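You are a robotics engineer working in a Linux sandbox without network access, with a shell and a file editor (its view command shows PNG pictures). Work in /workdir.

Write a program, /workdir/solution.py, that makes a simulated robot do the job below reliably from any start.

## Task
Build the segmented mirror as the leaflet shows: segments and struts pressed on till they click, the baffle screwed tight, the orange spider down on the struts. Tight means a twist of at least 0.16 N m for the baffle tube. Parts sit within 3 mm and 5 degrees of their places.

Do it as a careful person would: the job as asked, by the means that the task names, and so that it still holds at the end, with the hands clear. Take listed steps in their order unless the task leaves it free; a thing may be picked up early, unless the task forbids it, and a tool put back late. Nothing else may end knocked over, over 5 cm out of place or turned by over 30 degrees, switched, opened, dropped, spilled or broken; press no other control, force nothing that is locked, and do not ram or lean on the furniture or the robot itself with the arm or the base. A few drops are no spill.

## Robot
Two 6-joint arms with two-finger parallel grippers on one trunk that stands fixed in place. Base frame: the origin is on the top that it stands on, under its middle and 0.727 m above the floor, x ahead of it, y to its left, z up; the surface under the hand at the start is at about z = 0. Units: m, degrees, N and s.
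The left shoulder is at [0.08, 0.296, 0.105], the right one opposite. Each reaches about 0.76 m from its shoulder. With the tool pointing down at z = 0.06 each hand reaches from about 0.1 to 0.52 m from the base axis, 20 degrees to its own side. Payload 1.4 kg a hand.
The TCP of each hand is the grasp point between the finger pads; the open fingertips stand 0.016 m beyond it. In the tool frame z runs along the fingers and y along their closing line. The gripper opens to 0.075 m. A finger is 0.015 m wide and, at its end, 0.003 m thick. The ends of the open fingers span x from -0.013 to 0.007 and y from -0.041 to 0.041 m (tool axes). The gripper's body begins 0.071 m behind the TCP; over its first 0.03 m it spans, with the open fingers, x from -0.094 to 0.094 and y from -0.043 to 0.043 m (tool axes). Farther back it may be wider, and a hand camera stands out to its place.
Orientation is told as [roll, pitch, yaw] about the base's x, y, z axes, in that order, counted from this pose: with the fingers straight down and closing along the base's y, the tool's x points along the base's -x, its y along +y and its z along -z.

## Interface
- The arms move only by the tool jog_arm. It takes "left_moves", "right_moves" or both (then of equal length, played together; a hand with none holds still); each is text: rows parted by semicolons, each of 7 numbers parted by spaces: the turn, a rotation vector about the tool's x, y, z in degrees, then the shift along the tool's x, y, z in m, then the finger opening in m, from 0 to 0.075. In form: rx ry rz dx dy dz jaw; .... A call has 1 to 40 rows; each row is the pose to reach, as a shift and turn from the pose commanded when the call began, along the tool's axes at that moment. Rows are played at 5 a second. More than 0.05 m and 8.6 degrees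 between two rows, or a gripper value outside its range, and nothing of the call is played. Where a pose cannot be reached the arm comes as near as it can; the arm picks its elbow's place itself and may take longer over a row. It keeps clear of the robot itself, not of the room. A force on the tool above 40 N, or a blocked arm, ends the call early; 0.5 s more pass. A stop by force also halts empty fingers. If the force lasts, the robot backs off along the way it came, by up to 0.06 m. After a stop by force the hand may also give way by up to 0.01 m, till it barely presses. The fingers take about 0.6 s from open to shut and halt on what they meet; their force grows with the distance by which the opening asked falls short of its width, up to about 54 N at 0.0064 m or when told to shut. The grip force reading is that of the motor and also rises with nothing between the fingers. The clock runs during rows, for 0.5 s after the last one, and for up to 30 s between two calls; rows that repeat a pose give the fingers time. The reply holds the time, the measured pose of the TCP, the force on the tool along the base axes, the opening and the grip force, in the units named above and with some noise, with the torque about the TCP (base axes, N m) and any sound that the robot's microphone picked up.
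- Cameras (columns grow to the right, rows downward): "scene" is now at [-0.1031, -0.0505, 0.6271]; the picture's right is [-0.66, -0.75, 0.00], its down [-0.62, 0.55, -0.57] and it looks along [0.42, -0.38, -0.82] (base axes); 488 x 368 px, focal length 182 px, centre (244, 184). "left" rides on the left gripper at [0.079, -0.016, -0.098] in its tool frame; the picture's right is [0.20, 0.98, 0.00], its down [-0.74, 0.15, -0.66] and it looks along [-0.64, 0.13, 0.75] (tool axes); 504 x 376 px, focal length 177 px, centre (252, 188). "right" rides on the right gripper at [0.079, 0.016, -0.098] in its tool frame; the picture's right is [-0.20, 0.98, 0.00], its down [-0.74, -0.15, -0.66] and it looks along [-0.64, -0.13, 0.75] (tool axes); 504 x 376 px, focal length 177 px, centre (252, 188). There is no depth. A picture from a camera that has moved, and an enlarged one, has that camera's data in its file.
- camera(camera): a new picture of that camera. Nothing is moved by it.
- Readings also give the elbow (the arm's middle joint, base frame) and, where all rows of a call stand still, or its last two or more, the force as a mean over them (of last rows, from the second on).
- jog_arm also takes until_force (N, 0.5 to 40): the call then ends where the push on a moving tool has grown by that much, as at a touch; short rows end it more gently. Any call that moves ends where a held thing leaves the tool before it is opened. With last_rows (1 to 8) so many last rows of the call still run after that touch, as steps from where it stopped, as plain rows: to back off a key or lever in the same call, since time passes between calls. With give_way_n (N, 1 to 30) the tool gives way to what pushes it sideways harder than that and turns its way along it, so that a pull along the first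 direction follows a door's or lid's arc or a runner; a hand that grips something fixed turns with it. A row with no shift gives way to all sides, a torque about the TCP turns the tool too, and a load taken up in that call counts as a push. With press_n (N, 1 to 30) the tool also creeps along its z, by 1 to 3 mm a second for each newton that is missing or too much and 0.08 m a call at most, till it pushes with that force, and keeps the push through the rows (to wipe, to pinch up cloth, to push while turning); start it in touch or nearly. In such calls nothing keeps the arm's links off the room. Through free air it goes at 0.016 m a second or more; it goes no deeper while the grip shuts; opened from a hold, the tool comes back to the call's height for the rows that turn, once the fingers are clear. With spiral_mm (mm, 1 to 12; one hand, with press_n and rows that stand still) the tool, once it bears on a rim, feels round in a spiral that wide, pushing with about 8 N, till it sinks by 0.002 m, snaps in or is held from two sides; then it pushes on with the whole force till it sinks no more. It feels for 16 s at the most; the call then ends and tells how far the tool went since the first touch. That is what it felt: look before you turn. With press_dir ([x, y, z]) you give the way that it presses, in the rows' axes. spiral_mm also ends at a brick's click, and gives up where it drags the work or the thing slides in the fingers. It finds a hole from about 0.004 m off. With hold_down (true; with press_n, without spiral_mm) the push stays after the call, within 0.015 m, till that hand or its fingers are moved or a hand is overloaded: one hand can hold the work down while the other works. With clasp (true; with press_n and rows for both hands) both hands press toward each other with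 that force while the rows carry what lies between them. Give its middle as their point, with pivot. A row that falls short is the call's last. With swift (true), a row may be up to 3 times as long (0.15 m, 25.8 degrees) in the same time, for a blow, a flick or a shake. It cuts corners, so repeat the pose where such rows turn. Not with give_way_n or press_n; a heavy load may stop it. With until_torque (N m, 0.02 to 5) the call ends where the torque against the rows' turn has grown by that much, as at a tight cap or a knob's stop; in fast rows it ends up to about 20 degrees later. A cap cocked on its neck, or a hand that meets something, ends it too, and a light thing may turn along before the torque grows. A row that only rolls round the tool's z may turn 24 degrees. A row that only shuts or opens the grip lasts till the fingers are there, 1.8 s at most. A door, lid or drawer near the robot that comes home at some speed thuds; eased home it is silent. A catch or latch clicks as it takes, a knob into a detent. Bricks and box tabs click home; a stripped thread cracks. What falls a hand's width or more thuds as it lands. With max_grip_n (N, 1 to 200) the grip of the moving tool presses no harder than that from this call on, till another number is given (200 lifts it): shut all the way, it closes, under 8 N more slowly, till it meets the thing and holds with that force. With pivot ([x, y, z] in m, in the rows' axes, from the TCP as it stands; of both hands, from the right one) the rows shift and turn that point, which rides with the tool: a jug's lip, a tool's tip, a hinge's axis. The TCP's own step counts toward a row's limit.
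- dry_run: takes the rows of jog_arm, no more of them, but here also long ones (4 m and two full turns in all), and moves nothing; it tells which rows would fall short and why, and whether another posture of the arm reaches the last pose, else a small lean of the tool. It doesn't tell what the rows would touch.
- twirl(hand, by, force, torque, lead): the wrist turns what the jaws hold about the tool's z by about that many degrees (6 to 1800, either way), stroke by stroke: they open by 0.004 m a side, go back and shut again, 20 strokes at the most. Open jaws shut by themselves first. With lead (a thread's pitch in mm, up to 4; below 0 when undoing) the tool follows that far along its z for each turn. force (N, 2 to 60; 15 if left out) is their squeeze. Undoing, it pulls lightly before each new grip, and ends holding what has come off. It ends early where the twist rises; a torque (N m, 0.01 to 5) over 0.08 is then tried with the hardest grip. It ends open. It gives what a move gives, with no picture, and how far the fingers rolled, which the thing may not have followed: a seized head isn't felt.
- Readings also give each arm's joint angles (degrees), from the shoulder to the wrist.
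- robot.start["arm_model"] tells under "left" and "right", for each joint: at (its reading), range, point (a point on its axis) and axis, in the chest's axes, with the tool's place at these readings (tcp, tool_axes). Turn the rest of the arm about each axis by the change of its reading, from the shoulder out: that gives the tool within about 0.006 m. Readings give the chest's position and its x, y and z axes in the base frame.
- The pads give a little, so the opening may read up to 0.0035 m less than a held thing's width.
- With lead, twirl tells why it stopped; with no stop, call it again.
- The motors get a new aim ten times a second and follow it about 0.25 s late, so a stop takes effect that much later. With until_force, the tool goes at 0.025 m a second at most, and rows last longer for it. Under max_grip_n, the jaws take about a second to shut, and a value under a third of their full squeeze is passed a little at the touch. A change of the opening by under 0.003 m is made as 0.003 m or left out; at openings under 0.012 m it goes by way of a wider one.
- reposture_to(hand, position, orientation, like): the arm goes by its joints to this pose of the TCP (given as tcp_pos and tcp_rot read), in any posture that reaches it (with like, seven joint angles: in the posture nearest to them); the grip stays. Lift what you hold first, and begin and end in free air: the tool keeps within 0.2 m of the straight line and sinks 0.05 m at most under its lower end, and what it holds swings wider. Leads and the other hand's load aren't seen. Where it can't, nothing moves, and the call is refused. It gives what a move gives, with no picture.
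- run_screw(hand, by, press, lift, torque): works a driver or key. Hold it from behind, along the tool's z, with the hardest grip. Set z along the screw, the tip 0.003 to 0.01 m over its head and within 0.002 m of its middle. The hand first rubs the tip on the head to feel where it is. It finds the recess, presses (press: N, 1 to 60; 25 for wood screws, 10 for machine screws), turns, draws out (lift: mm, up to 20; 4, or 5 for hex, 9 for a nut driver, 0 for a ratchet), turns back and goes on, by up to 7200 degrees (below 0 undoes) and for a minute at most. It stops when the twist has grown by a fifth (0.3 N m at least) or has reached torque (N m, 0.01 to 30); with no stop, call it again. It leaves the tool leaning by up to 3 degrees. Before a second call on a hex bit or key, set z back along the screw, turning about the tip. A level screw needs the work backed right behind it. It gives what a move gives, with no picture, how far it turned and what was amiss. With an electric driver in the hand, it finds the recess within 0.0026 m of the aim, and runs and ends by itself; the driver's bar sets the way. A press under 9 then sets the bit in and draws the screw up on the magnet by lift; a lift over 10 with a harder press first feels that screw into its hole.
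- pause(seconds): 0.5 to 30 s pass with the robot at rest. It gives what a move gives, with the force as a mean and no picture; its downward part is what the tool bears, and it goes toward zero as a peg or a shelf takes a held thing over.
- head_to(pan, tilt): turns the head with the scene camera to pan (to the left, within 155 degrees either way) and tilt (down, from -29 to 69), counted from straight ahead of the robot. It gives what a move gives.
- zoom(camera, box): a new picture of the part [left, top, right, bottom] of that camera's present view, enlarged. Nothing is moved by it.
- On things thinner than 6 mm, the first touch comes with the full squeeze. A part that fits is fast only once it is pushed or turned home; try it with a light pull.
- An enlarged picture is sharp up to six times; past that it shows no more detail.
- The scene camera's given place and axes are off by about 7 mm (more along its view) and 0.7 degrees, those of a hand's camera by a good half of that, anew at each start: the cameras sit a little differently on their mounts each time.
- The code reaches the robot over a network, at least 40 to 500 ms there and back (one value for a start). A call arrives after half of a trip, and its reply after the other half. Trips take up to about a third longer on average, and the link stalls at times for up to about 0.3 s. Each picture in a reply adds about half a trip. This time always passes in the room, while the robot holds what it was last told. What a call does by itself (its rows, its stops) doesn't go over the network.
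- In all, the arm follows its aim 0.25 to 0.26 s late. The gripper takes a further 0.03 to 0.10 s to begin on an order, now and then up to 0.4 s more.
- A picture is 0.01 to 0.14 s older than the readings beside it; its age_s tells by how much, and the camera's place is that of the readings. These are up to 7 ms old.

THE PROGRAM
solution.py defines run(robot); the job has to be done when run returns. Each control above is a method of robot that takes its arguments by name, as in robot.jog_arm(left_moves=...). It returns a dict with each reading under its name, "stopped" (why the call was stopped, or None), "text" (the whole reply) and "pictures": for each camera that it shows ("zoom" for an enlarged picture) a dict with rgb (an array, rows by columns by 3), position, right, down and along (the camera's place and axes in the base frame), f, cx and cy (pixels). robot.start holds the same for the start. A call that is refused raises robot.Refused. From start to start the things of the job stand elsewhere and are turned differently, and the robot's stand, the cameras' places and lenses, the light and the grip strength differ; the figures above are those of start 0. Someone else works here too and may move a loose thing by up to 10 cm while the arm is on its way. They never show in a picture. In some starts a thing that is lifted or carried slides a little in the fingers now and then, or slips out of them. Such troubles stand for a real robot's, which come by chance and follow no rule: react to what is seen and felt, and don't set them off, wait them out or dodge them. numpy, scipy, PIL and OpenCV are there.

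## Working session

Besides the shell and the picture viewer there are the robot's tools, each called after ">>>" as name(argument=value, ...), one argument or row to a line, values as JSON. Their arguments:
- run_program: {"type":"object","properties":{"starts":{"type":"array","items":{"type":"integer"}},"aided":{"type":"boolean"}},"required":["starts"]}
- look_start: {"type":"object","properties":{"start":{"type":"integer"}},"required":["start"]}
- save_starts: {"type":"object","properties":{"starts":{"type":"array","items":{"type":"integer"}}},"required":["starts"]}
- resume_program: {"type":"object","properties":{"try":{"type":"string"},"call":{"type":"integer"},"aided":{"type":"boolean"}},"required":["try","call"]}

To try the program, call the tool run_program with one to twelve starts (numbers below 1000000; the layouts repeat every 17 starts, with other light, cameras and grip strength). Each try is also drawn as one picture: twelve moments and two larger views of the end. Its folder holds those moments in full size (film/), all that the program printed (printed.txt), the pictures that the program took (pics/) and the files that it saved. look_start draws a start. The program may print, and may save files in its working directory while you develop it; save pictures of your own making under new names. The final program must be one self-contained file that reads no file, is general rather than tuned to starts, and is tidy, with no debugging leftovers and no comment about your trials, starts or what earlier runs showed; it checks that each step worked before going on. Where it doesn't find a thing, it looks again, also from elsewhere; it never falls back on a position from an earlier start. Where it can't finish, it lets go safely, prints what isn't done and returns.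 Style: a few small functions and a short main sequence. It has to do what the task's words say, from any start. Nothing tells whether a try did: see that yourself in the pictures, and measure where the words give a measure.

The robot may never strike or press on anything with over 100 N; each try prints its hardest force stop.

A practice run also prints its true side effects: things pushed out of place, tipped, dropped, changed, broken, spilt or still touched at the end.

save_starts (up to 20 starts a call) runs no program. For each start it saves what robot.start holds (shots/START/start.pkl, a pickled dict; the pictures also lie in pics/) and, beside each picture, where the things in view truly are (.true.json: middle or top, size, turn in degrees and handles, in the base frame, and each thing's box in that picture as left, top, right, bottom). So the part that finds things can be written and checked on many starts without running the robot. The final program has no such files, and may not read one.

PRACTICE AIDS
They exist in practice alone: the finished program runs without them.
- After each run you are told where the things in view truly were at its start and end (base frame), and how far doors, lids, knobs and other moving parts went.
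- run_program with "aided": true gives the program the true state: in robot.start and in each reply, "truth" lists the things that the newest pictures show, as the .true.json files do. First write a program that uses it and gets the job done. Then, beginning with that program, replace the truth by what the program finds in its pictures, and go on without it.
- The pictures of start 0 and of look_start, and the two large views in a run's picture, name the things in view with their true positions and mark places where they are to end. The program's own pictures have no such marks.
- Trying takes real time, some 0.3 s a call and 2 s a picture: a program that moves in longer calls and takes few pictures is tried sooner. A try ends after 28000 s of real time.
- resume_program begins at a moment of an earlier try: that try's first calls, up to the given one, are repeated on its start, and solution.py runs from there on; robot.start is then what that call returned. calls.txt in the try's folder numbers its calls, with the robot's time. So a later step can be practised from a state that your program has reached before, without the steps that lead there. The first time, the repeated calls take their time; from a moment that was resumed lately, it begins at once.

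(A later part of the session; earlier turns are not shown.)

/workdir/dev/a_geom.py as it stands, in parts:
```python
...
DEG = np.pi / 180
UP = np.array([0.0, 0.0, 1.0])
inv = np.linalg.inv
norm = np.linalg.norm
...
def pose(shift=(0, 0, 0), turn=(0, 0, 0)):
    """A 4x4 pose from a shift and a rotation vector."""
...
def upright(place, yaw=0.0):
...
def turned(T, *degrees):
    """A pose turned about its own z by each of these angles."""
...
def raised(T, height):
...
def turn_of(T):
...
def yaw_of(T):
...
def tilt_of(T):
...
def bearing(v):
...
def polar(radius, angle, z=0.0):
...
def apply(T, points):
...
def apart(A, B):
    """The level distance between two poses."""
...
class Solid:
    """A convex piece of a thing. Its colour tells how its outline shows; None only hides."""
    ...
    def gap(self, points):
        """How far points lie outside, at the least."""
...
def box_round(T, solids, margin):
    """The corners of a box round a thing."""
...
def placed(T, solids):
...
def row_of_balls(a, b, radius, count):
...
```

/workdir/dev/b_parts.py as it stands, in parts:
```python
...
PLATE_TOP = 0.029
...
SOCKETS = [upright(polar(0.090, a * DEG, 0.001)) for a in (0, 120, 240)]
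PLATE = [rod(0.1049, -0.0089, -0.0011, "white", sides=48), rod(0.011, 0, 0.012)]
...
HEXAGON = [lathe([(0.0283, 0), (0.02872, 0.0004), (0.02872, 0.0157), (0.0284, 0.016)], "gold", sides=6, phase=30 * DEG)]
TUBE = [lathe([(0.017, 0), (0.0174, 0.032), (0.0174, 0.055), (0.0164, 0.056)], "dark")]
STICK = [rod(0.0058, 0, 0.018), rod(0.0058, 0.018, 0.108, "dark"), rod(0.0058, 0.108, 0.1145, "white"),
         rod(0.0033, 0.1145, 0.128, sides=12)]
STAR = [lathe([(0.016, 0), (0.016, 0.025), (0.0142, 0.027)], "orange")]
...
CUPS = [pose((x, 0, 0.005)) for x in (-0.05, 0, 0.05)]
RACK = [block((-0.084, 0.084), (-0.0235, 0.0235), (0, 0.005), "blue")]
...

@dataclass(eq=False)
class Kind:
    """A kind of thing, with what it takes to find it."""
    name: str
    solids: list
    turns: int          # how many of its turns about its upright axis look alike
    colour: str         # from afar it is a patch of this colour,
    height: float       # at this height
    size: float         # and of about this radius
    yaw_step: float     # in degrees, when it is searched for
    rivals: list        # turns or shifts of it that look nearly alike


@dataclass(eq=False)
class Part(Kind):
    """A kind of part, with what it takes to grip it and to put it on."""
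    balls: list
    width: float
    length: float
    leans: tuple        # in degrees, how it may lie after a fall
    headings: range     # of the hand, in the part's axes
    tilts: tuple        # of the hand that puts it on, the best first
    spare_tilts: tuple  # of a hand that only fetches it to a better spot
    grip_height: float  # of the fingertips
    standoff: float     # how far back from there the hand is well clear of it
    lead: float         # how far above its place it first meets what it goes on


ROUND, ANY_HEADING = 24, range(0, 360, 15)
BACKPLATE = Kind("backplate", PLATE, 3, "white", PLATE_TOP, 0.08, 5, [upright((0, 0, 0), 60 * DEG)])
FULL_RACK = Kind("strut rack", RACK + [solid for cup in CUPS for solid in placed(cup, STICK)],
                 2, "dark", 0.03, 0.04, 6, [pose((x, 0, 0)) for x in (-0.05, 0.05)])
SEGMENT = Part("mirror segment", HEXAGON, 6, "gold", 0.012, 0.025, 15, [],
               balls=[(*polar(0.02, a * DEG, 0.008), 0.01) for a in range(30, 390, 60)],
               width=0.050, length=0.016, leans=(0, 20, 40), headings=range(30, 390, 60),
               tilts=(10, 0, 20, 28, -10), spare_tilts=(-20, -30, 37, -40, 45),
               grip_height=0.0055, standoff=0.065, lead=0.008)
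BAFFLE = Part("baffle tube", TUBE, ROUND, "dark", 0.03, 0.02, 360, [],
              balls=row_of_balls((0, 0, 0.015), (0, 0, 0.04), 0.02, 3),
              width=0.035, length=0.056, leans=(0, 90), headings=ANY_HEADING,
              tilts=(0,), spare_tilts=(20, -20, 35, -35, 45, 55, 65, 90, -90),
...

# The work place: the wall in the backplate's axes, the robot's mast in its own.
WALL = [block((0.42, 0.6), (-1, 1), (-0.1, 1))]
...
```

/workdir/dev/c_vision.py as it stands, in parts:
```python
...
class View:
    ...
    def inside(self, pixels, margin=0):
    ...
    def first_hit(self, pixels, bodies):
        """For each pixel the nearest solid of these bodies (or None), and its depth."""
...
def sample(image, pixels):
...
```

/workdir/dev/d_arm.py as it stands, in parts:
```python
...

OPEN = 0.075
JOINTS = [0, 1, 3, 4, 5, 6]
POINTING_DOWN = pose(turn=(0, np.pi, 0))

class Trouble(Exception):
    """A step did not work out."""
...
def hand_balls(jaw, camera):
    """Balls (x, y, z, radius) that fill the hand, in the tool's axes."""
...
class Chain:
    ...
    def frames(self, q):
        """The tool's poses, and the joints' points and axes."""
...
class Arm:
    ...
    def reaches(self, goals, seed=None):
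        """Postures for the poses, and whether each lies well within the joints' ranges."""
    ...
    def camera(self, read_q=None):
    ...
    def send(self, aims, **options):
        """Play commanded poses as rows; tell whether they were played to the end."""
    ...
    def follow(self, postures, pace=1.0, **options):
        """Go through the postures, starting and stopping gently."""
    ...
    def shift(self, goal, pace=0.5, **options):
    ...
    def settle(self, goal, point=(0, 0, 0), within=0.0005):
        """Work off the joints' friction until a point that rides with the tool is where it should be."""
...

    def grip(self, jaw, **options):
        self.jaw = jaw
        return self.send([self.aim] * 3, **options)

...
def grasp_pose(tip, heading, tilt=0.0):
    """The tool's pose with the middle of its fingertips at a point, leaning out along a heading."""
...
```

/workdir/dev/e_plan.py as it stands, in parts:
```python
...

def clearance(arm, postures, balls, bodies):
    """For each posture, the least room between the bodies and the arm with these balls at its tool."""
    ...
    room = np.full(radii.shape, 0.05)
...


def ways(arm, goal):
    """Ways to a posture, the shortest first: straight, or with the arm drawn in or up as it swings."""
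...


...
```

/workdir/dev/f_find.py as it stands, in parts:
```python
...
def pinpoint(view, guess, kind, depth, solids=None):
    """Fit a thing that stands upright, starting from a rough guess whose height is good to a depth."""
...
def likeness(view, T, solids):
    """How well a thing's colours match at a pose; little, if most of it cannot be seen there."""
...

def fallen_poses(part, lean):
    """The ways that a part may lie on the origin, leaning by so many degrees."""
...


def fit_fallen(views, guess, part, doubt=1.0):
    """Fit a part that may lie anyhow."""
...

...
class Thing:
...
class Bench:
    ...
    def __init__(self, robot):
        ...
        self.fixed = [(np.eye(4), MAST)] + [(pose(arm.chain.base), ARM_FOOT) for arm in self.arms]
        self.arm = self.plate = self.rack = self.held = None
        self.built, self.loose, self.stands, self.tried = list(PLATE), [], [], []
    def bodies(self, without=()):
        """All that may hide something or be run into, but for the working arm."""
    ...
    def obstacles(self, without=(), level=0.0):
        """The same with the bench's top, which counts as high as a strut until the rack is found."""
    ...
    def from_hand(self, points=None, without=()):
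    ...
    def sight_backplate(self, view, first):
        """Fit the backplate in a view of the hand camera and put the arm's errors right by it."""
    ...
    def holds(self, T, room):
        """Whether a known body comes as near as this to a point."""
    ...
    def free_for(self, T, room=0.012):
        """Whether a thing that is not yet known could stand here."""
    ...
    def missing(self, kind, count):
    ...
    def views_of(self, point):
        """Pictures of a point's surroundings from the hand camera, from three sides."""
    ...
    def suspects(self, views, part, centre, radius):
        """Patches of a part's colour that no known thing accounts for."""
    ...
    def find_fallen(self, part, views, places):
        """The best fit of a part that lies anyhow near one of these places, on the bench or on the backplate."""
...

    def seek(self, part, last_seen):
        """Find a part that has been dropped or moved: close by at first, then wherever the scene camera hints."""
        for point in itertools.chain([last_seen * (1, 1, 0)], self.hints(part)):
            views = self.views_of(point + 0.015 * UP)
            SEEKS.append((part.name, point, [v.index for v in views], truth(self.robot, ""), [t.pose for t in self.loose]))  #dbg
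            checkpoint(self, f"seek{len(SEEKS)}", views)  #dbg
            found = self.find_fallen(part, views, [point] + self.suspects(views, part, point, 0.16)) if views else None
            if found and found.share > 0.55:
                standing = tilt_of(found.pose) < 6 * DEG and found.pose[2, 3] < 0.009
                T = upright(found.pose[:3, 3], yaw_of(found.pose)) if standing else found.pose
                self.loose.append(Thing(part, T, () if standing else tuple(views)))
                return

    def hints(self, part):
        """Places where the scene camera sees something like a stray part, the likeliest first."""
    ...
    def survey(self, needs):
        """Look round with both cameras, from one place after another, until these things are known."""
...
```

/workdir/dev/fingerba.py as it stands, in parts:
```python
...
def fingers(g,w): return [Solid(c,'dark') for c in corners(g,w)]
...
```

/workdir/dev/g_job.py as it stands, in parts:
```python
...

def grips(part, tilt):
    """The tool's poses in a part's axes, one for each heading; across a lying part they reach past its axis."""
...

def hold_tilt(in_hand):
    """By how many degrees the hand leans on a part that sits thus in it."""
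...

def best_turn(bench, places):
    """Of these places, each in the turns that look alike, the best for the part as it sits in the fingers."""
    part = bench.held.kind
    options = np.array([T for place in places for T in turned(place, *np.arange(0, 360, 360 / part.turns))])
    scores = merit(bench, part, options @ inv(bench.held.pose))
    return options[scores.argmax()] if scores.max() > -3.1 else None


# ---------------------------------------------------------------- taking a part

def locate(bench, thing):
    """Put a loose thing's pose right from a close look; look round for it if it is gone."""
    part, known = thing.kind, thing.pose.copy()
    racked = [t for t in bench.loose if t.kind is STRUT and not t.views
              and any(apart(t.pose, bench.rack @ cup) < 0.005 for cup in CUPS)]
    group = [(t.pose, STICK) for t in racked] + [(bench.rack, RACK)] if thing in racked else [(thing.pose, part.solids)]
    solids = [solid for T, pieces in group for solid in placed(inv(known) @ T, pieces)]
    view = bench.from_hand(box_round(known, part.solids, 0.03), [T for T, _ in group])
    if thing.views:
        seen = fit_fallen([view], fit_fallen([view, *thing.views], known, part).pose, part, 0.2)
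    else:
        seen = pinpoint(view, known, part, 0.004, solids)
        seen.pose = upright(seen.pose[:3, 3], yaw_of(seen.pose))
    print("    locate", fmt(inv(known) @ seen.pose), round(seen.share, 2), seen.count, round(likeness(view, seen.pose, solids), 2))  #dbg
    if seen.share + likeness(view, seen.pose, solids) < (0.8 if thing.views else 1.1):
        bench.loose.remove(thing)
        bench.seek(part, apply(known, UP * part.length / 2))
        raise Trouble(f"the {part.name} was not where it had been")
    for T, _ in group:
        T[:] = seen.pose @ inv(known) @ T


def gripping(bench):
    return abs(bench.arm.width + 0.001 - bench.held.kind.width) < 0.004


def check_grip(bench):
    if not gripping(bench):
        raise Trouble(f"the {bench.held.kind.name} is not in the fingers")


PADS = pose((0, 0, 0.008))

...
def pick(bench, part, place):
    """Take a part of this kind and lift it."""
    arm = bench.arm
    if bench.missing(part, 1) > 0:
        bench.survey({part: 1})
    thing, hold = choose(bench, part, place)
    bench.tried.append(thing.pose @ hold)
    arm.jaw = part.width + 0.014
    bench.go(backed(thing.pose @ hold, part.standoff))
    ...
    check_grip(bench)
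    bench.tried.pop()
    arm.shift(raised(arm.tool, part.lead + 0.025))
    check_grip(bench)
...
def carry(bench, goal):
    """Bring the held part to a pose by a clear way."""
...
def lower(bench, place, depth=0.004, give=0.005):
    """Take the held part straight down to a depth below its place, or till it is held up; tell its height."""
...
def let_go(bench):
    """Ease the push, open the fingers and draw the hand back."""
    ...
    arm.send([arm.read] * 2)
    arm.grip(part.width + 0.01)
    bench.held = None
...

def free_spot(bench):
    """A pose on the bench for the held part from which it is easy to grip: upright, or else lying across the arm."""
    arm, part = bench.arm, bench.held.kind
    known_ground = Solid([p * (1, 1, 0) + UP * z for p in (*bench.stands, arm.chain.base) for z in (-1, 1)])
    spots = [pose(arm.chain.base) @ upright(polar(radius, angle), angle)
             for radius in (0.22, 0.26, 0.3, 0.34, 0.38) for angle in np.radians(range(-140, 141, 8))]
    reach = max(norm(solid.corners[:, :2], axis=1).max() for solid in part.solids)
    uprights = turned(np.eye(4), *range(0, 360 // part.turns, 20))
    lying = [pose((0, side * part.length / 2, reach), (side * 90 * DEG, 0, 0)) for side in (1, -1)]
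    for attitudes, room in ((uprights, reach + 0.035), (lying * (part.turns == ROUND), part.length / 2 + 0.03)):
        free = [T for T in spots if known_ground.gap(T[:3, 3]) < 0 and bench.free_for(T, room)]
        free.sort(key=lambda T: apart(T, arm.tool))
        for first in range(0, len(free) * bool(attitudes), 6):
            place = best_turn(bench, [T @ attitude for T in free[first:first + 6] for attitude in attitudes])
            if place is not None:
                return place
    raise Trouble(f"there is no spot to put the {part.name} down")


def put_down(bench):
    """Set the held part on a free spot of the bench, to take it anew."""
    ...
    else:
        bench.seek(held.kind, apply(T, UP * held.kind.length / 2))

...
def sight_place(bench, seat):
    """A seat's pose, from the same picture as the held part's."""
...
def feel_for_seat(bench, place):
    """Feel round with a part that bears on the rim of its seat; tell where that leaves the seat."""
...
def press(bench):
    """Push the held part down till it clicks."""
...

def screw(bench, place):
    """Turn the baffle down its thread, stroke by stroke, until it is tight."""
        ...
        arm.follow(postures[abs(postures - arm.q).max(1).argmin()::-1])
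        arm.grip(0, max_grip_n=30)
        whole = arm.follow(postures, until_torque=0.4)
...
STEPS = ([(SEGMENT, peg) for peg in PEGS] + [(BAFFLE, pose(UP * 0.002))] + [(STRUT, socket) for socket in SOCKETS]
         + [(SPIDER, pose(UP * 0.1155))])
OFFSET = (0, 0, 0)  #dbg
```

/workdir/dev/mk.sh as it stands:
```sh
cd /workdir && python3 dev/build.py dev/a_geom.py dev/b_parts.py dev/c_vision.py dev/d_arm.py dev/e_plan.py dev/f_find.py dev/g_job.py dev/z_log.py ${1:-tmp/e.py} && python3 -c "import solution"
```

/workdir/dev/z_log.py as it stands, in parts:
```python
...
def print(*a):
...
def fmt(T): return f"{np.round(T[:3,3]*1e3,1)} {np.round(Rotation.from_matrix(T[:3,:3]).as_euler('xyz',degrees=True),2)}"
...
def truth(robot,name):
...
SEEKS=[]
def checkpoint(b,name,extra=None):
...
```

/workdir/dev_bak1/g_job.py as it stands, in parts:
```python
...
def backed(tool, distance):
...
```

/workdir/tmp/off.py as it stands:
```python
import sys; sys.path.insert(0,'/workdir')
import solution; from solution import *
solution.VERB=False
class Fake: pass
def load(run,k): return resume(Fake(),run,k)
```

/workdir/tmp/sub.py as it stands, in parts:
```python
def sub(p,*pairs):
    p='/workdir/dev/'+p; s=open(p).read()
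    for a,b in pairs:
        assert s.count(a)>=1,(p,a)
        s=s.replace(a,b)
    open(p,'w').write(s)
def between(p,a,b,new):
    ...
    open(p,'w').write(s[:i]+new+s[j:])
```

```bash
cd /workdir/tmp; cat > p1.py <<'E'
from sub import *
between('b_parts.py','@dataclass(eq=False)\nclass Part','# The work place','''@dataclass(eq=False)
class Grip:
    """A way to hold a part, in the part's axes, with angles in degrees."""
    tip: np.ndarray     # where the fingertips go
    width: float
    headings: tuple     # of the hand, to be repeated in each turn of the part that looks alike
    tilts: tuple        # of the hand, the best first
    depth: float = 0.0  # how far the fingertips reach past their point


@dataclass(eq=False)
class Part(Kind):
    """A kind of part, with what it takes to grip it and to put it on."""
    balls: list
    length: float
    leans: tuple        # in degrees, how it may lie after a fall
    grips: list         # the first one puts it on; the others only bring it to a better spot
    standoff: float     # how far back from a grip the hand is well clear of it
    lead: float         # how far above its place it first meets what it goes on
    mark: tuple = ()    # tells its ends apart: points on fine detail, plain points, and their least contrast


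def circles(radii, heights):
    return [polar(r, a * DEG, z) for r in radii for z in heights for a in range(0, 360, 7)]


def end_for_end(length):
    return pose(UP * length, (np.pi, 0, 0))


ROUND = 24
BACKPLATE = Kind("backplate", PLATE, 3, "white", PLATE_TOP, 0.08, 5, [upright((0, 0, 0), 60 * DEG)])
FULL_RACK = Kind("strut rack", RACK + [solid for cup in CUPS for solid in placed(cup, STICK)],
                 2, "dark", 0.03, 0.04, 6, [pose((x, 0, 0)) for x in (-0.05, 0.05)])
SEGMENT = Part("mirror segment", HEXAGON, 6, "gold", 0.012, 0.025, 15, [],
               balls=[(*polar(0.02, a * DEG, 0.008), 0.01) for a in range(30, 390, 60)],
               length=0.016, leans=(0, 20, 40, 90), standoff=0.065, lead=0.008,
               grips=[Grip(UP * 0.0055, 0.05, (30,), (10, 0, 20, 28, -10)),
                      Grip(UP * 0.0055, 0.05, (30,), (-20, -30, 37, -40, 45)),
                      Grip(UP * 0.0105, 0.05, (30,), (140, -140, -130))],
               mark=(circles((0.006, 0.0075, 0.009), [0.001]), circles((0.014, 0.017, 0.02), [0.001]), 6))
BAFFLE = Part("baffle tube", TUBE, ROUND, "dark", 0.03, 0.02, 360, [],
              balls=row_of_balls((0, 0, 0.015), (0, 0, 0.04), 0.02, 3),
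              length=0.056, leans=(0, 90), standoff=0.045, lead=0.012,
              grips=[Grip(UP * 0.036, 0.035, (0,), (0, 10)),
                     Grip(UP * 0.036, 0.035, (0,), (20, -20, 35, -35, 45)),
                     Grip(UP * 0.036, 0.035, (0,), (55, 65, 90, -90), 0.006),
                     Grip(UP * 0.02, 0.035, (0,), (135, -135), 0.004)],
              mark=(circles([0.0162], (0.038, 0.043, 0.048)), circles([0.0162], (0.008, 0.013, 0.018)), 1.5))
STRUT = Part("strut", STICK, ROUND, "dark", 0.006, 0.01, 360, [end_for_end(0.128)],
             balls=row_of_balls((0, 0, 0.006), (0, 0, 0.122), 0.007, 12),
             length=0.128, leans=(0, 60, 75, 90, 105, 120), standoff=0.085, lead=0.018,
             grips=[Grip(UP * 0.07, 0.012, (0,), (20, 30, 10, 40, 0)),
                    Grip(UP * 0.07, 0.012, (0,), (-20, 55, 65, 90, -90), 0.002)])
SPIDER = Part("spider", STAR, 3, "orange", 0.02, 0.02, 4, [],
              balls=[ball for socket in SOCKETS
                     for ball in row_of_balls(UP * 0.008, socket[:3, 3] + UP * 0.004, 0.01, 7)],
              length=0.027, leans=(0, 20), standoff=0.05, lead=0.014,
              grips=[Grip(UP * 0.013, 0.032, range(0, 120, 15), (20, 10, 30, 40, 0)),
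                     Grip(UP * 0.013, 0.032, range(0, 120, 15), (-20,)),
                     Grip(polar(0.09, 0, -0.0005), 0.018, range(130, 231, 10), (30, 38, 45))])


''')
between('g_job.py','def grips(part, tilt)','def hold_tilt','''def holds(part, grip, tilt):
    """The tool's poses in a part's axes: a row of headings for each turn of the part that looks alike."""
    tip = grip.tip + UP * np.copysign(0.006 * np.sin(tilt * DEG), np.cos(tilt * DEG))
    row = [backed(grasp_pose(tip, heading * DEG, tilt * DEG), -grip.depth) for heading in grip.headings]
    return alike(np.eye(4), part)[:, None] @ row


def alike(T, part):
    return np.array(turned(T, *np.arange(0, 360, 360 / part.turns)))


def merit(bench, part, grip, tools, without=()):
    """How well each tool pose suits for taking or leaving a part; minus infinity where it does not."""
    arm, shape, tools = bench.arm, tools.shape[:-2], tools.reshape(-1, 4, 4)
    stages = [backed(tools, share * part.standoff) for share in (0, 0.2, 0.5, 1)] + [raised(tools, part.lead + 0.025)]
    q, ok = arm.reaches(stages)
    q, ok = q.reshape(len(stages), -1, 6), ok.reshape(len(stages), -1).all(0)
    ok &= np.ptp(q, axis=0).max(1) < 60 * DEG
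    room = np.full(len(tools), -np.inf)
    if ok.any():
        balls = np.vstack([hand_balls(grip.width + spare, arm.mount[:3, 3]) for spare in (-0.002, 0.014)])
        rooms = clearance(arm, q[:, ok].reshape(-1, 6), balls, bench.obstacles(without, -0.006))
        room[ok] = rooms.reshape(len(stages), -1).min(0)
    score = 100 * np.minimum(room, 0.008) - 0.2 * q[0, :, 5] ** 2 - 2 * np.maximum(q[0, :, 2] - 142 * DEG, 0)
    for tool in bench.tried:
        miss = inv(tool) @ tools
        score -= 2 * (norm(miss[:, :3, 3], axis=1) < 0.02) * (norm(turn_of(miss), axis=1) < 18 * DEG)
    return np.where(room > (-0.002 if without else 0.001), score, -np.inf).reshape(shape)


def choose(bench, part, place):
    """The loose part and the grip that suit best for a place, or else for bringing a part to a better spot."""
    options, things = [], [thing for thing in bench.loose if thing.kind is part]
    for rank, (grip, tilt) in enumerate((grip, tilt) for grip in part.grips for tilt in grip.tilts):
        tools, there = holds(part, grip, tilt), -2.5
        if grip is part.grips[0]:
            there = np.maximum(merit(bench, part, grip, place @ tools).max(0), there)
        for thing in things:
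            scores = merit(bench, part, grip, thing.pose @ tools, [thing.pose]) + there
            score = scores.max() - 0.15 * rank + 10 * bool(thing.views)
            options.append((score, thing, grip, tools.reshape(-1, 4, 4)[scores.argmax()]))
        score, *choice = max(options, key=lambda option: option[0])
        if rank >= 2 and score > 0.5 + 10 * any(thing.views for thing in things):
            break
    if score == -np.inf:
        raise Trouble(f"no {part.name} can be gripped")
    print("  choose", part.name, fmt(choice[0].pose), "tilt", round(hold_tilt(inv(choice[2]))), "score", round(score, 2))  #dbg
    return choice


''')
between('g_job.py','def best_turn','# ---','''def best_turn(bench, places):
    """Of these places, each in the turns that look alike, the best for the part as it sits in the fingers."""
    part = bench.held.kind
    options = np.vstack([alike(place, part) for place in places])
    scores = merit(bench, part, bench.grip, options @ inv(bench.held.pose))
    return options[scores.argmax()] if scores.max() > -3.1 else None


''')
between('g_job.py','def locate','def check_grip','''def locate(bench, thing):
    """Put a loose thing's pose right from a close look; look round for it if it is gone."""
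    part, known = thing.kind, thing.pose.copy()
    racked = [other for other in bench.loose if other.kind is STRUT and not other.views
              and any(apart(other.pose, bench.rack @ cup) < 0.005 for cup in CUPS)]
    group = [(thing.pose, part.solids)]
    if thing in racked:
        group = [(other.pose, STICK) for other in racked] + [(bench.rack, RACK)]
    solids = [solid for T, pieces in group for solid in placed(inv(known) @ T, pieces)]
    view = bench.from_hand(box_round(known, part.solids, 0.03), [T for T, _ in group])
    if tilt_of(known) > 5 * DEG:
        seen = fit_fallen([view], fit_fallen([view, *thing.views], known, part).pose, part, 0.2)
    else:
        seen = pinpoint(view, known, part, 0.004, solids)
        seen.pose = upright(seen.pose[:3, 3], yaw_of(seen.pose))
    print("    locate", fmt(inv(known) @ seen.pose), round(seen.share, 2), seen.count, round(likeness(view, seen.pose, solids), 2))  #dbg
    if seen.share + likeness(view, seen.pose, solids) < (0.8 if thing.views else 1.1):
        bench.loose.remove(thing)
        bench.seek(part, known)
        raise Trouble(f"the {part.name} was not where it had been")
    for T, _ in group:
        T[:] = seen.pose @ inv(known) @ T
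    if thing.views and wrong_way_round(view, thing.pose, part):
        thing.pose = squared(thing.pose @ end_for_end(part.length))
        raise Trouble(f"the {part.name} lies the other way round")


def gripping(bench):
    return abs(bench.arm.width + 0.001 - bench.grip.width) < 0.004


''')
sub('g_job.py',
('''    if bench.missing(part, 1) > 0:
        bench.survey({part: 1})
    thing, hold = choose(bench, part, place)
''','''    thing, bench.grip, hold = choose(bench, part, place)
'''),
('arm.jaw = part.width + 0.014','arm.jaw = bench.grip.width + 0.014'),
('    bench.tried.pop()\n    arm.shift(raised','    bench.tried.pop()\n    arm.shift(raised'),
('arm.grip(part.width + 0.01)','arm.grip(bench.grip.width + 0.01)'),
)
between('g_job.py','def free_spot','def put_down','''def free_spot(bench):
    """A pose on the bench for the held part from which it is easy to grip: upright, or else on its side."""
    arm, part = bench.arm, bench.held.kind
    ground = Solid([point * (1, 1, 0) + UP * z for point in (*bench.stands, arm.chain.base) for z in (-1, 1)])
    spots = [pose(arm.chain.base + polar(radius, angle))
             for radius in np.arange(0.22, 0.43, 0.04) for angle in np.radians(range(-140, 141, 8))]
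    spots = sorted((T for T in spots if ground.gap(T[:3, 3]) < 0 and bench.free_for(T, 0.05)),
                   key=lambda T: apart(T, arm.tool))
    for lean, spins in ((0, range(0, 360 // part.turns, 20)), (90, range(0, 360, 30))):
        attitudes = [resting(upright((0, 0, 0), spin * DEG) @ pose(turn=(0, lean * DEG, 0)), part) for spin in spins]
        for first in range(0, len(spots), 4):
            places = np.array([T @ attitude for T in spots[first:first + 4] for attitude in attitudes])
            places = places[room_round(places, np.array(part.balls), bench.bodies()) > 0.03]
            place = best_turn(bench, places) if len(places) else None
            if place is not None:
                return place
    raise Trouble(f"there is no spot to put the {part.name} down")


''')
sub('g_job.py',('bench.seek(held.kind, apply(T, UP * held.kind.length / 2))','bench.seek(held.kind, T)'))
between('g_job.py','def screw','STEPS = ','''def strokes(bench, place):
    """The postures that turn the baffle clockwise as far as the arm can, from about where the hand is."""
    arm, tip = bench.arm, apply(place, BAFFLE.grips[0].tip)
    headings = bearing(tip - arm.chain.base) + np.radians(np.arange(110, -111, -10))
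    tools = np.array([grasp_pose(tip, heading) for heading in headings])
    postures, ok = arm.reaches(tools)
    ok &= clearance(arm, postures, hand_balls(0.05, arm.mount[:3, 3]), bench.obstacles()) > 0.005
    stretches = ndimage.label(ok)[0]
    nearest = (norm(turn_of(inv(arm.tool) @ tools), axis=1) + 10 * ~ok).argmin()
    if not ok.any():
        raise Trouble("the hand has no room to turn the baffle")
    return postures[stretches == stretches[nearest]]


def screw(bench, place):
    """Turn the baffle down its thread, stroke by stroke, until it is tight."""
    arm, postures, total = bench.arm, strokes(bench, place), 0
    twist = lambda: arm.reply[arm.side + "_ft_torque"][2]
    for _ in range(40):
        arm.send([arm.read])
        arm.grip(bench.grip.width + 0.013)
        arm.follow(postures[abs(postures - arm.q).max(1).argmin()::-1])
        arm.grip(0, max_grip_n=30)
        check_grip(bench)
        whole = arm.follow(postures, until_torque=0.4)
        total += abs(arm.q - postures[0])[5]
        print("      stroke", round(total / DEG), whole, arm.reply[arm.side + "_ft_torque"], arm.force, fmt(inv(place) @ arm.tool))  #dbg
        if not whole or twist() > 0.25:
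            arm.send([arm.aim @ pose(turn=(0, 0, 3 * DEG))] * 3)
            print("      proof", arm.reply[arm.side + "_ft_torque"])  #dbg
            if twist() > 0.33:
                return
        if total > 5 * 2 * np.pi:
            break
    raise Trouble("the baffle does not get tight")


def check_seated(bench, part, seat):
    """See from a picture that a part sits on its seat; if not, it counts as loose again."""
    place = bench.plate @ seat
    view = bench.from_hand(box_round(place, part.solids, 0.04))
    seen = fit_fallen([view], place, part, 0.5)
    miss = inv(sight_backplate(bench, view, seen.pose, part) @ seat) @ seen.pose
    print("    seated", part.name, fmt(miss), round(seen.share, 2), seen.count)  #dbg


def put_on(bench, seat):
    """Set the held part on its seat, given in the backplate's axes, and make it fast."""
    arm, held, part = bench.arm, bench.held, bench.held.kind
    carry(bench, raised(bench.plate @ seat, part.lead + 0.025))
    bench.tried.append(bench.plate @ seat @ inv(held.pose))
    for height in (part.lead + 0.012, part.lead + 0.004):
        goal = raised(sight_place(bench, seat), height) @ inv(held.pose)
        if not arm.shift(goal):
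            raise Trouble(f"the {part.name} was stopped on its way")
        arm.settle(goal, held.pose[:3, 3], 0.0007)
    place = sight_place(bench, seat)
    place = pose(OFFSET) @ place  #dbg
    arm.heard.clear()
    if lower(bench, place) > part.lead / 2:
        place = feel_for_seat(bench, place)
        if lower(bench, place) > part.lead / 2:
            raise Trouble(f"the {part.name} does not find its seat")
    if part is BAFFLE:
        screw(bench, place)
    elif part is not SPIDER:
        press(bench)
    let_go(bench)
    check_seated(bench, part, seat)


def recover(bench):
    """After a mishap, come clear, and look for a part that has left the fingers."""
    arm, held = bench.arm, bench.held
    arm.send([arm.read])
    if held and gripping(bench):
        arm.shift(raised(arm.tool, held.kind.lead + 0.015))
    elif held:
        lost, bench.held = arm.tool @ held.pose, None
        print("      LOST at", fmt(lost), arm.width)  #dbg
        arm.grip(bench.grip.width + 0.014)
        arm.shift(backed(arm.tool, 0.04))
        bench.seek(held.kind, lost)
    elif arm.tool[2, 3] < 0.12:
        arm.shift(backed(arm.tool, 0.03))


def mount(bench, part, seat):
    """Fetch a part and put it on, trying again after each mishap."""
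    bench.tried.clear()
    tilts = part.grips[0].tilts
    for _ in range(12):
        if not bench.held and bench.missing(part, 1) > 0:
            bench.survey({part: 1})
        if not bench.held and bench.missing(part, 1) > 0:
            raise Trouble(f"no {part.name} is to be found")
        try:
            if not bench.held:
                pick(bench, part, bench.plate @ seat)
            fit_to_go = bench.grip is part.grips[0] and min(tilts) - 10 < hold_tilt(bench.held.pose) < max(tilts) + 6
            place = best_turn(bench, [bench.plate @ seat]) if fit_to_go else None
            if place is None:
                put_down(bench)
                continue
            put_on(bench, inv(bench.plate) @ place)
            bench.built += placed(inv(bench.plate) @ place, part.solids)
            return
        except Trouble as trouble:
            print(f"{trouble}; trying again")
            recover(bench)
    raise Trouble(f"the {part.name} could not be put on")


''')
sub('d_arm.py',('''    def grip(self, jaw, **options):
        self.jaw = jaw
        return self.send([self.aim] * 3, **options)''','''    def grip(self, jaw, force=200):
        self.jaw = jaw
        return self.send([self.aim] * 3, max_grip_n=force)'''))
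sub('g_job.py',('arm.grip(0, max_grip_n=30)','arm.grip(0, force=30)'))
between('e_plan.py','def clearance','def ways','''def room_round(poses, balls, bodies, more=None):
    """For each pose, the least room between the bodies and balls (x, y, z, radius) that ride with it."""
    centres, radii = balls[:, :3] @ poses[:, :3, :3].swapaxes(1, 2) + poses[:, None, :3, 3], balls[:, 3]
    if more is not None:
        centres, radii = np.concatenate([centres, more], 1), np.r_[radii, [LINK_RADIUS] * more.shape[1]]
    radii = np.broadcast_to(radii, centres.shape[:2])
    room = np.full(radii.shape, 0.05)
    for place, solids in bodies:
        local = apply(inv(place), centres)
        for solid in solids:
            near = ((local - solid.middle) ** 2).sum(2) < (solid.radius + radii + 0.05) ** 2
            room[near] = np.minimum(room[near], solid.gap(local[near]) - radii[near])
    return room.min(1)


def clearance(arm, postures, balls, bodies):
    """For each posture, the least room between the bodies and the arm with these balls at its tool."""
    tools, joints, _ = arm.chain.frames(postures)
    links = [np.linspace(joints[:, k], joints[:, k + 1], count, axis=1) for k, count in ((1, 6), (2, 6), (3, 2))]
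    return room_round(tools, balls, bodies, np.concatenate(links, 1)[:, 3:])


''')
sub('e_plan.py',('def room_round(poses, balls, bodies, more=None):','def room_round(poses, balls, bodies, links=None):'),
('''    if more is not None:
        centres, radii = np.concatenate([centres, more], 1), np.r_[radii, [LINK_RADIUS] * more.shape[1]]''','''    if links is not None:
        centres, radii = np.concatenate([centres, links], 1), np.r_[radii, [LINK_RADIUS] * links.shape[1]]'''))
sub('d_arm.py',('OPEN = 0.075\n','OPEN = 0.075\nLINK_RADIUS = 0.045\n'))
between('f_find.py','def fallen_poses','def fit_fallen','''def resting(attitude, part):
    """A part's pose as it rests in this attitude with its middle over the origin."""
    T = attitude @ pose(-UP * part.length / 2)
    return raised(T, -min(apply(T, solid.corners)[:, 2].min() for solid in part.solids))


def fallen_poses(part, lean):
    """The ways that a part may lie on the origin, leaning by so many degrees."""
    spins = np.arange(0, 360 / part.turns, max(part.yaw_step, 8)) if lean < 60 else [0]
    headings = range(0, 360, 10 if len(spins) == 1 else 40) if lean else [0]
    return np.array([resting(spun, part) for heading in headings
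                     for spun in turned(upright((0, 0, 0), heading * DEG) @ pose(turn=(0, lean * DEG, 0)), *spins)])


def squared(T):
    """The pose made quite upright, if it stands nearly so on the bench."""
    return upright(T[:3, 3], yaw_of(T)) if tilt_of(T) < 7 * DEG and T[2, 3] < 0.009 else T


def wrong_way_round(view, T, part):
    """Whether the fine detail that marks one end of a part shows at its other end."""
    fine = ndimage.gaussian_gradient_magnitude(np.log(view.rgb.sum(2) + 30), 1.0)

    def detail(place, points):
        points = apply(place, points)
        pixels = view.pixels(points)
        sunk = (points - view.camera[:3, 3]) @ view.camera[:3, 2] - view.first_hit(pixels, [(place, part.solids), *view.bodies])[1]
        shown = view.inside(pixels, 3) & (sunk < 0.003)
        return np.median(sample(fine, pixels[shown])) + 1e-4 if shown.sum() > 5 else np.nan

    if not part.mark:
        return False
    marked, plain, least = part.mark
    right, wrong = (detail(place, marked) / detail(place, plain) for place in (T, T @ end_for_end(part.length)))
    print("    ends", right, wrong)  #dbg
    return wrong > least or right < least / 2.3


''')
between('f_find.py','    def seek','    def hints','''    def seek(self, part, last_seen):
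        """Find a part that has been dropped or moved: close by at first, then wherever the scene camera hints."""
        for point in itertools.chain([apply(last_seen, UP * part.length / 2) * (1, 1, 0)], self.hints(part)):
            views = self.views_of(point + 0.015 * UP)
            SEEKS.append((part.name, point, [v.index for v in views], truth(self.robot, ""), [t.pose for t in self.loose]))  #dbg
            checkpoint(self, f"seek{len(SEEKS)}", views)  #dbg
            found = views and self.find_fallen(part, views, [point] + self.suspects(views, part, point, 0.16))
            if found and found.share > 0.55:
                self.loose.append(Thing(part, squared(found.pose), tuple(views)))
                return

''')
sub('f_find.py',('self.arm = self.plate = self.rack = self.held = None','self.arm = self.plate = self.rack = self.held = self.grip = None'))
E
python3 p1.py; cd ..; sh dev/mk.sh; cat > tmp/t1.py <<'E'
from off import *
import time
def relay(b,part,seat):
    t0=time.time(); thing,grip,hold=choose(b,part,b.plate@seat); b.grip=grip
    b.loose.remove(thing); b.held=Thing(part,inv(hold)); b.arm.tool=raised(thing.pose@hold,.04); b.arm.q=b.arm.reaches(b.arm.tool)[0][0]
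    if grip is part.grips[0] and best_turn(b,[b.plate@seat]) is not None: print('   direct',round(time.time()-t0,1)); return True
    P=free_spot(b); print('   spot',fmt(P),'tool',fmt(P@hold),round(time.time()-t0,1))
    b.held=None; b.loose.append(Thing(part,P,(1,) if tilt_of(P)>.1 else ()))
if __name__=='__main__':
  for run in ('023_start12','024_start6','024_start7','025_start16','023_start11','025_start15'):
    b=load(run,10); print(run); b.tried=[]
    for k in range(3):
        try:
            if relay(b,*STEPS[10]): break
        except Trouble as t: print(t); break
  for run,part,k in (('024_start5',SEGMENT,5),('023_start12',SEGMENT,2),('023_start0',SEGMENT,3),('024_start4',BAFFLE,6),('023_start9',BAFFLE,6)):
    b=load(run,k); print(run,'flipped'); b.tried=[]
    t=[t for t in b.loose if t.kind is part][0]; t.pose=t.pose@end_for_end(part.length); t.views=(1,)
    for _ in range(4):
        try:
            if relay(b,*STEPS[k]): break
        except Trouble as t: print(t); break
E
python3 tmp/t1.py 2>&1 | grep -v Gimbal
```

```text
  if relay(b,*STEPS[k]): break
  t0=time.time(); thing,grip,hold=choose(b,part,b.plate@seat); b.grip=grip
023_start12
  choose spider [ 602.3 -640.     0.5] [ 0.28 -0.09 78.78] tilt 30 score -2.77
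   spot [ 430.9 -497.2    0. ] [  0.   0. 100.] tool [ 354.6 -553.7   14.3] [180.  30. 170.] 0.7
  choose spider [ 430.9 -497.2    0. ] [  0.   0. 100.] tilt 20 score 1.57
   direct 0.4
024_start6
  choose spider [ 647.7 -567.2    0.3] [-0.29 -0.12 11.21] tilt 30 score -2.87
   spot [ 304.3 -389.     0. ] [0. 0. 0.] tool [ 252.8 -307.3   14.3] [180.  30. 150.] 1.0
  choose spider [ 304.3 -389.     0. ] [0. 0. 0.] tilt 20 score 1.59
   direct 0.5
024_start7
  choose spider [ 679.7 -592.1   -0.2] [ -0.25  -0.42 105.91] tilt 45 score -3.23
   spot [ 266.7 -375.3    0. ] [  0.   0. 100.] tool [ 245.9 -277.8   13.2] [180.  45. 120.] 0.6
  choose spider [ 266.7 -375.3    0. ] [  0.   0. 100.] tilt 20 score 1.55
   direct 0.3
025_start16
  choose spider [ 648.3 -622.3    0. ] [-0.05  0.09 51.97] tilt 30 score -2.85
   spot [ 430.9 -497.1    0. ] [  0.   0. 100.] tool [ 354.9 -557.5   14.3] [-180.   30. -160.] 0.7
  choose spider [ 430.9 -497.1    0. ] [  0.   0. 100.] tilt 20 score 1.57
   direct 0.3
023_start11
  choose spider [679.4 389.   -0. ] [ 0.17  0.13 32.16] tilt 40 score 1.14
   direct 0.3
025_start15
  choose spider [ 557.4 -632.6   -0. ] [-0.18  0.21 31.3 ] tilt 40 score 1.13
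   direct 0.4
024_start5 flipped
  choose mirror segment [119.1 161.   16.2] [-179.99    0.02   40.8 ] tilt 140 score 6.74
   spot [230.  170.7  24.9] [180. -90.   0.] tool [225.5 166.4  32.3] [138.07  41.56 149.21] 1.0
  choose mirror segment [230.  170.7  24.9] [180. -90.   0.] tilt 140 score 6.57
   spot [262.3 147.2  24.9] [180. -90.   0.] tool [257.9 142.9  32.3] [138.07  41.56 149.21] 1.1
  choose mirror segment [262.3 147.2  24.9] [180. -90.   0.] tilt 140 score 6.64
   spot [262.3 147.2  24.9] [180. -90.   0.] tool [257.9 142.9  32.3] [138.07  41.56 149.21] 1.8
  choose mirror segment [262.3 147.2  24.9] [180. -90.   0.] tilt 140 score 6.64
   spot [262.3 147.2  24.9] [180. -90.   0.] tool [257.9 142.9  32.3] [138.07  41.56 149.21] 1.2
023_start12 flipped
  choose mirror segment [ 250.4 -274.8   16.1] [179.7   -0.03  36.1 ] tilt 140 score 6.2
   spot [ 262.4 -147.2   24.9] [-0. 90.  0.] tool [ 258.  -142.9   32.3] [-138.07   41.56 -149.21] 1.5
  choose mirror segment [ 262.4 -147.2   24.9] [-0. 90.  0.] tilt 140 score 6.64
   spot [ 262.4 -147.2   24.9] [-0. 90.  0.] tool [ 258.  -142.9   32.3] [-138.07   41.56 -149.21] 1.7
  choose mirror segment [ 262.4 -147.2   24.9] [-0. 90.  0.] tilt 140 score 6.64
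   spot [ 262.4 -147.2   24.9] [-0. 90.  0.] tool [ 258.  -142.9   32.3] [-138.07   41.56 -149.21] 1.7
  choose mirror segment [ 262.4 -147.2   24.9] [-0. 90.  0.] tilt 140 score 6.64
   spot [ 262.4 -147.2   24.9] [-0. 90.  0.] tool [ 258.  -142.9   32.3] [-138.07   41.56 -149.21] 1.6
023_start0 flipped
  choose mirror segment [ 216.6 -316.6   16. ] [179.95  -0.04  38.65] tilt 140 score 6.57
   spot [ 250.1 -396.5   24.9] [60. 90.  0.] tool [ 251.6 -390.5   32.3] [-138.07   41.56  150.79] 1.4
  choose mirror segment [ 250.1 -396.5   24.9] [60. 90.  0.] tilt 140 score 6.6
   spot [ 281.5 -422.2   24.9] [90. 30. 90.] tool [ 277.  -426.4   32.3] [138.07  41.56 149.21] 1.5
  choose mirror segment [ 281.5 -422.2   24.9] [90. 30. 90.] tilt 140 score 6.71
   spot [ 281.5 -422.2   24.9] [90. 30. 90.] tool [ 277.  -426.4   32.3] [138.07  41.56 149.21] 1.5
  choose mirror segment [ 281.5 -422.2   24.9] [90. 30. 90.] tilt 140 score 6.71
   spot [ 281.5 -422.2   24.9] [90. 30. 90.] tool [ 277.  -426.4   32.3] [138.07  41.56 149.21] 1.4
024_start4 flipped
  choose baffle tube [ 187.6 -180.6   56.1] [179.95   0.69   0.97] tilt 135 score 6.55
   spot [ 190.2 -147.2   17.4] [-90.  30. -90.] tool [ 198.4 -145.5   23.8] [-159.25   43.08 -165.49] 2.1
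  choose baffle tube [ 190.2 -147.2   17.4] [-90.  30. -90.] tilt 65 score 7.09
   spot [ 223.9 -194.9   17.4] [-90.   0. -30.] tool [ 244.3 -155.6   24.6] [-163.53  -24.09 -126.88] 3.2
  choose baffle tube [ 223.9 -194.9   17.4] [-90.   0. -30.] tilt 65 score 7.1
   spot [ 223.9 -194.9   17.4] [-90.   0. -30.] tool [ 244.3 -155.6   24.6] [-163.53  -24.09 -126.88] 3.4
  choose baffle tube [ 223.9 -194.9   17.4] [-90.   0. -30.] tilt 65 score 7.1
   spot [ 223.9 -194.9   17.4] [-90.   0. -30.] tool [ 244.3 -155.6   24.6] [-163.53  -24.09 -126.88] 3.2
023_start9 flipped
  choose baffle tube [ 63.1 138.1  55.9] [-179.21   -0.27   -0.74] tilt 135 score 6.59
   spot [252.6 351.2  17.4] [ 90.  60. 150.] tool [258.3 357.5  23.8] [ 159.25   43.08 -134.51] 2.3
  choose baffle tube [252.6 351.2  17.4] [ 90.  60. 150.] tilt 65 score 7.09
   spot [226.1 403.5  17.4] [90. 30. 90.] tool [270.4 401.5  24.6] [ 163.53  -24.09 -173.12] 2.6
  choose baffle tube [226.1 403.5  17.4] [90. 30. 90.] tilt 65 score 7.1
   spot [226.1 403.5  17.4] [90. 30. 90.] tool [270.4 401.5  24.6] [ 163.53  -24.09 -173.12] 2.5
  choose baffle tube [226.1 403.5  17.4] [90. 30. 90.] tilt 65 score 7.1
   spot [226.1 403.5  17.4] [90. 30. 90.] tool [270.4 401.5  24.6] [ 163.53  -24.09 -173.12] 2.5
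```

```bash
cd /workdir/tmp; cat > p2.py <<'E'
from sub import *
sub('b_parts.py',('(55, 65, 90, -90), 0.006','(55, 60, 90, -90), 0.006'),
('ROUND = 24\n','ROUND = 24\nSTEEPEST = 66   # with a hand that leans more, a part can only be laid on its side\n'))
sub('g_job.py',('''        tools, there = holds(part, grip, tilt), -2.5
''','''        tools, there = holds(part, grip, tilt), -2.5 if abs(tilt) < STEEPEST else -6
'''))
between('g_job.py','def best_turn','# ---','''def good_places(bench, places):
    """Those places that suit the part as it sits in the fingers, the best first and each in its best turn."""
    part = bench.held.kind
    options = np.array([alike(place, part) for place in places]).reshape(-1, part.turns, 4, 4)
    scores = merit(bench, part, bench.grip, options @ inv(bench.held.pose)) if len(options) else []
    ranking = sorted(zip(scores, options), key=lambda pair: -pair[0].max())
    return [turns[score.argmax()] for score, turns in ranking if score.max() > -3.1]


def easy_to_take(bench, part, place):
    """Whether a part that rests here can be gripped so that it can then be set upright."""
    grips = part.grips[:1] if tilt_of(place) < DEG else part.grips
    return any(merit(bench, part, grip, place @ holds(part, grip, tilt)).max() > -1
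               for grip in grips for tilt in grip.tilts if abs(tilt) < STEEPEST)


''')
sub('g_job.py',('''            place = best_turn(bench, places) if len(places) else None
            if place is not None:
                return place
''','''            for place in good_places(bench, places):
                if easy_to_take(bench, part, place):
                    return place
'''),
('''            place = best_turn(bench, [bench.plate @ seat]) if fit_to_go else None
            if place is None:
                put_down(bench)
                continue
            put_on(bench, inv(bench.plate) @ place)
            bench.built += placed(inv(bench.plate) @ place, part.solids)
            return
''','''            for place in good_places(bench, [bench.plate @ seat]) if fit_to_go else []:
                put_on(bench, inv(bench.plate) @ place)
                bench.built += placed(inv(bench.plate) @ place, part.solids)
                return
            put_down(bench)
'''))
E
python3 p2.py; cd ..; sh dev/mk.sh; sed -i 's/best_turn(b,\[b.plate@seat\]) is not None/good_places(b,[b.plate@seat])/; s/for run in (.023_start12.,.024_start6.*/for run in ("023_start12","024_start7"):/' tmp/t1.py; python3 -W ignore tmp/t1.py 2>&1
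```

```text
023_start12
  choose spider [ 602.3 -640.     0.5] [ 0.28 -0.09 78.78] tilt 30 score -2.77
   spot [ 430.9 -497.2    0. ] [  0.   0. 100.] tool [ 354.6 -553.7   14.3] [180.  30. 170.] 0.7
  choose spider [ 430.9 -497.2    0. ] [  0.   0. 100.] tilt 20 score 1.57
   direct 0.3
024_start7
  choose spider [ 679.7 -592.1   -0.2] [ -0.25  -0.42 105.91] tilt 45 score -3.23
   spot [ 266.7 -375.3    0. ] [  0.   0. 100.] tool [ 245.9 -277.8   13.2] [180.  45. 120.] 0.7
  choose spider [ 266.7 -375.3    0. ] [  0.   0. 100.] tilt 20 score 1.55
   direct 0.3
024_start5 flipped
  choose mirror segment [119.1 161.   16.2] [-179.99    0.02   40.8 ] tilt 140 score 3.24
   spot [337.3  43.   24.9] [ 60. -90.   0.] tool [335.9  49.   32.3] [138.07  41.56  29.21] 8.8
  choose mirror segment [337.3  43.   24.9] [ 60. -90.   0.] tilt 45 score 6.69
   spot [333.3  36.    0. ] [  0.   0. 120.] tool [324.4  41.2  19.2] [180.  45. 150.] 0.6
  choose mirror segment [333.3  36.    0. ] [  0.   0. 120.] tilt 10 score 0.83
   direct 0.1
023_start12 flipped
  choose mirror segment [ 250.4 -274.8   16.1] [179.7   -0.03  36.1 ] tilt 140 score 2.7
there is no spot to put the mirror segment down
023_start0 flipped
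  choose mirror segment [ 216.6 -316.6   16. ] [179.95  -0.04  38.65] tilt 140 score 3.07
there is no spot to put the mirror segment down
024_start4 flipped
  choose baffle tube [ 187.6 -180.6   56.1] [179.95   0.69   0.97] tilt 135 score 3.05
   spot [ 218.2 -175.2   17.4] [-90.  60.  -0.] tool [ 219.9 -166.9   23.8] [ 159.25   43.08 -104.51] 2.0
  choose baffle tube [ 218.2 -175.2   17.4] [-90.  60.  -0.] tilt 60 score 7.09
   spot [220.  -95.1   0. ] [ 0.  0. 90.] tool [ 221.8 -102.1   44.7] [180.  60. -75.] 0.6
  choose baffle tube [220.  -95.1   0. ] [ 0.  0. 90.] tilt 10 score 1.44
   direct 0.2
023_start9 flipped
  choose baffle tube [ 63.1 138.1  55.9] [-179.21   -0.27   -0.74] tilt 135 score 3.09
   spot [252.6 351.2  17.4] [ 90.  60. 150.] tool [258.3 357.5  23.8] [ 159.25   43.08 -134.51] 1.6
  choose baffle tube [252.6 351.2  17.4] [ 90.  60. 150.] tilt 60 score 7.09
   spot [289.5 422.3   0. ] [ 0.  0. 15.] tool [283.2 425.9  44.7] [180.  60. 150.] 0.6
  choose baffle tube [289.5 422.3   0. ] [ 0.  0. 15.] tilt 0 score 1.6
   direct 0.3
```

```bash
cd /workdir; cat > tmp/t2.py <<'E'
from off import *
b=load('023_start12',2); b.tried=[]; arm=b.arm; b.loose=[]; b.built=PLATE[:1]; b.plate=pose((2,2,0)); b.rack=pose((2,2,0))
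g=SEGMENT.grips
for r in (.22,.3,.38,.46):
  for tilt,grip in ((140,g[2]),(145,g[2]),(-140,g[2]),(45,g[1]),(37,g[1]),(-40,g[1])):
    row=[]
    for spin in range(0,360,15):
        T=pose(arm.chain.base+polar(r,-.5))@resting(upright((0,0,0),spin*DEG-.5)@pose(turn=(0,90*DEG,0)),SEGMENT)
        row.append(merit(b,SEGMENT,grip,T@holds(SEGMENT,grip,tilt)).max())
    print(r,f'{tilt:4}',' '.join(f'{x:4.1f}' if x>-9 else '   .' for x in row))
E
python3 -W ignore tmp/t2.py
```

```text
0.22  140    .    .  0.6  0.5    .    .    .    .    .    .    .    .    .    .    .    .    .    .    .    .    .  0.5  0.6  0.3
0.22  145    .    .  0.4  0.4    .    .    .    .    .    .    .    .    .    .    .    .    .    .    .    .    .  0.2  0.2    .
0.22 -140    .    .    .    .    .    .    .    .    .    .    .    .    .    .    .    .    .    .    .    .    .    .    .    .
0.22   45    .    .    .    .    .  0.6  0.6  0.3  0.2  0.1 -0.4    .    .    . -0.4  0.1  0.2  0.3  0.6  0.6    .    .    .    .
0.22   37    .    .    .    .    .    .    .    .    .    .    .    .    .    .    .    .    .    .    .    .    .    .    .    .
0.22  -40    .    .    .    .    .    .    .    .    .  0.5  0.6  0.3    .    .  0.6  0.5    .    .    .    .    .    .    .    .
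0.3  140    .  0.6  0.7  0.6    .    .    .    .    .    .    .    .    .    .    .    .    .    .    .    .    .  0.6  0.7  0.6
0.3  145    .  0.4  0.7  0.6    .    .    .    .    .    .    .    .    .    .    .    .    .    .    .    .    .  0.3  0.5  0.2
0.3 -140    .    .    .    .    .    .    .    .    .    .    .    .    .    .    .    .    .    .    .    .    .    .    .    .
0.3   45    .    .    .    .    .  0.6  0.5  0.4  0.1 -0.1    .    .    .    .    . -0.1  0.1  0.4  0.5  0.6    .    .    .    .
0.3   37    .    .    .    .    .    .    .    .    .    .    .    .    .    .    .    .    .    .    .    .    .    .    .    .
0.3  -40    .    .    .    .    .    .    .    .    .  0.6  0.7  0.6    .  0.6  0.7  0.6    .    .    .    .    .    .    .    .
0.38  140  0.8  0.8  0.8  0.6  0.5  0.3    .    .    .    .    .    .    .    .    .    .    .    .    .  0.3  0.5  0.6  0.8  0.8
0.38  145  0.6  0.8  0.8  0.7  0.2    .    .    .    .    .    .    .    .    .    .    .    .    .    .    .  0.4  0.4  0.5  0.5
0.38 -140    .    .    .    .    .    .    .    .    .    .    .    .    .    .    .    .    .    .    .    .    .    .    .    .
0.38   45    .    .    .    .    .  0.5  0.4  0.3  0.0 -0.6    .    .    .    .    .    .  0.0  0.3  0.4  0.5    .    .    .    .
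0.38   37    .    .    .    .    .    .    .    .    .    .    .    .    .    .    .    .    .    .    .    .    .    .    .    .
0.38  -40    .    .    .    .    .    .    .  0.3  0.5  0.6  0.8  0.8  0.8  0.8  0.8  0.6  0.5  0.3    .    .    .    .    .    .
0.46  140  0.8  0.8  0.8  0.7  0.5  0.3    .    .    .    .    .    .    .    .    .    .    .    .    .  0.3  0.5  0.7  0.8  0.8
0.46  145  0.8  0.8  0.8  0.7  0.3  0.0    .    .    .    .    .    .    .    .    .    .    .    .    .  0.3  0.5  0.6  0.7  0.7
0.46 -140    .    .    .    .    .    .    .    .    .    .    .    .    .    .    .    .    .    .    .    .    .    .    .    .
0.46   45    .    .    .    .    .    .  0.4  0.2 -0.0    .    .    .    .    .    .    . -0.0  0.2  0.4    .    .    .    .    .
0.46   37    .    .    .    .    .    .    .    .    .    .    .    .    .    .    .    .    .    .    .    .    .    .    .    .
0.46  -40    .    .    .    .    .    .    .  0.3  0.5  0.7  0.8  0.8  0.8  0.8  0.8  0.7  0.5  0.3    .    .    .    .    .    .
```

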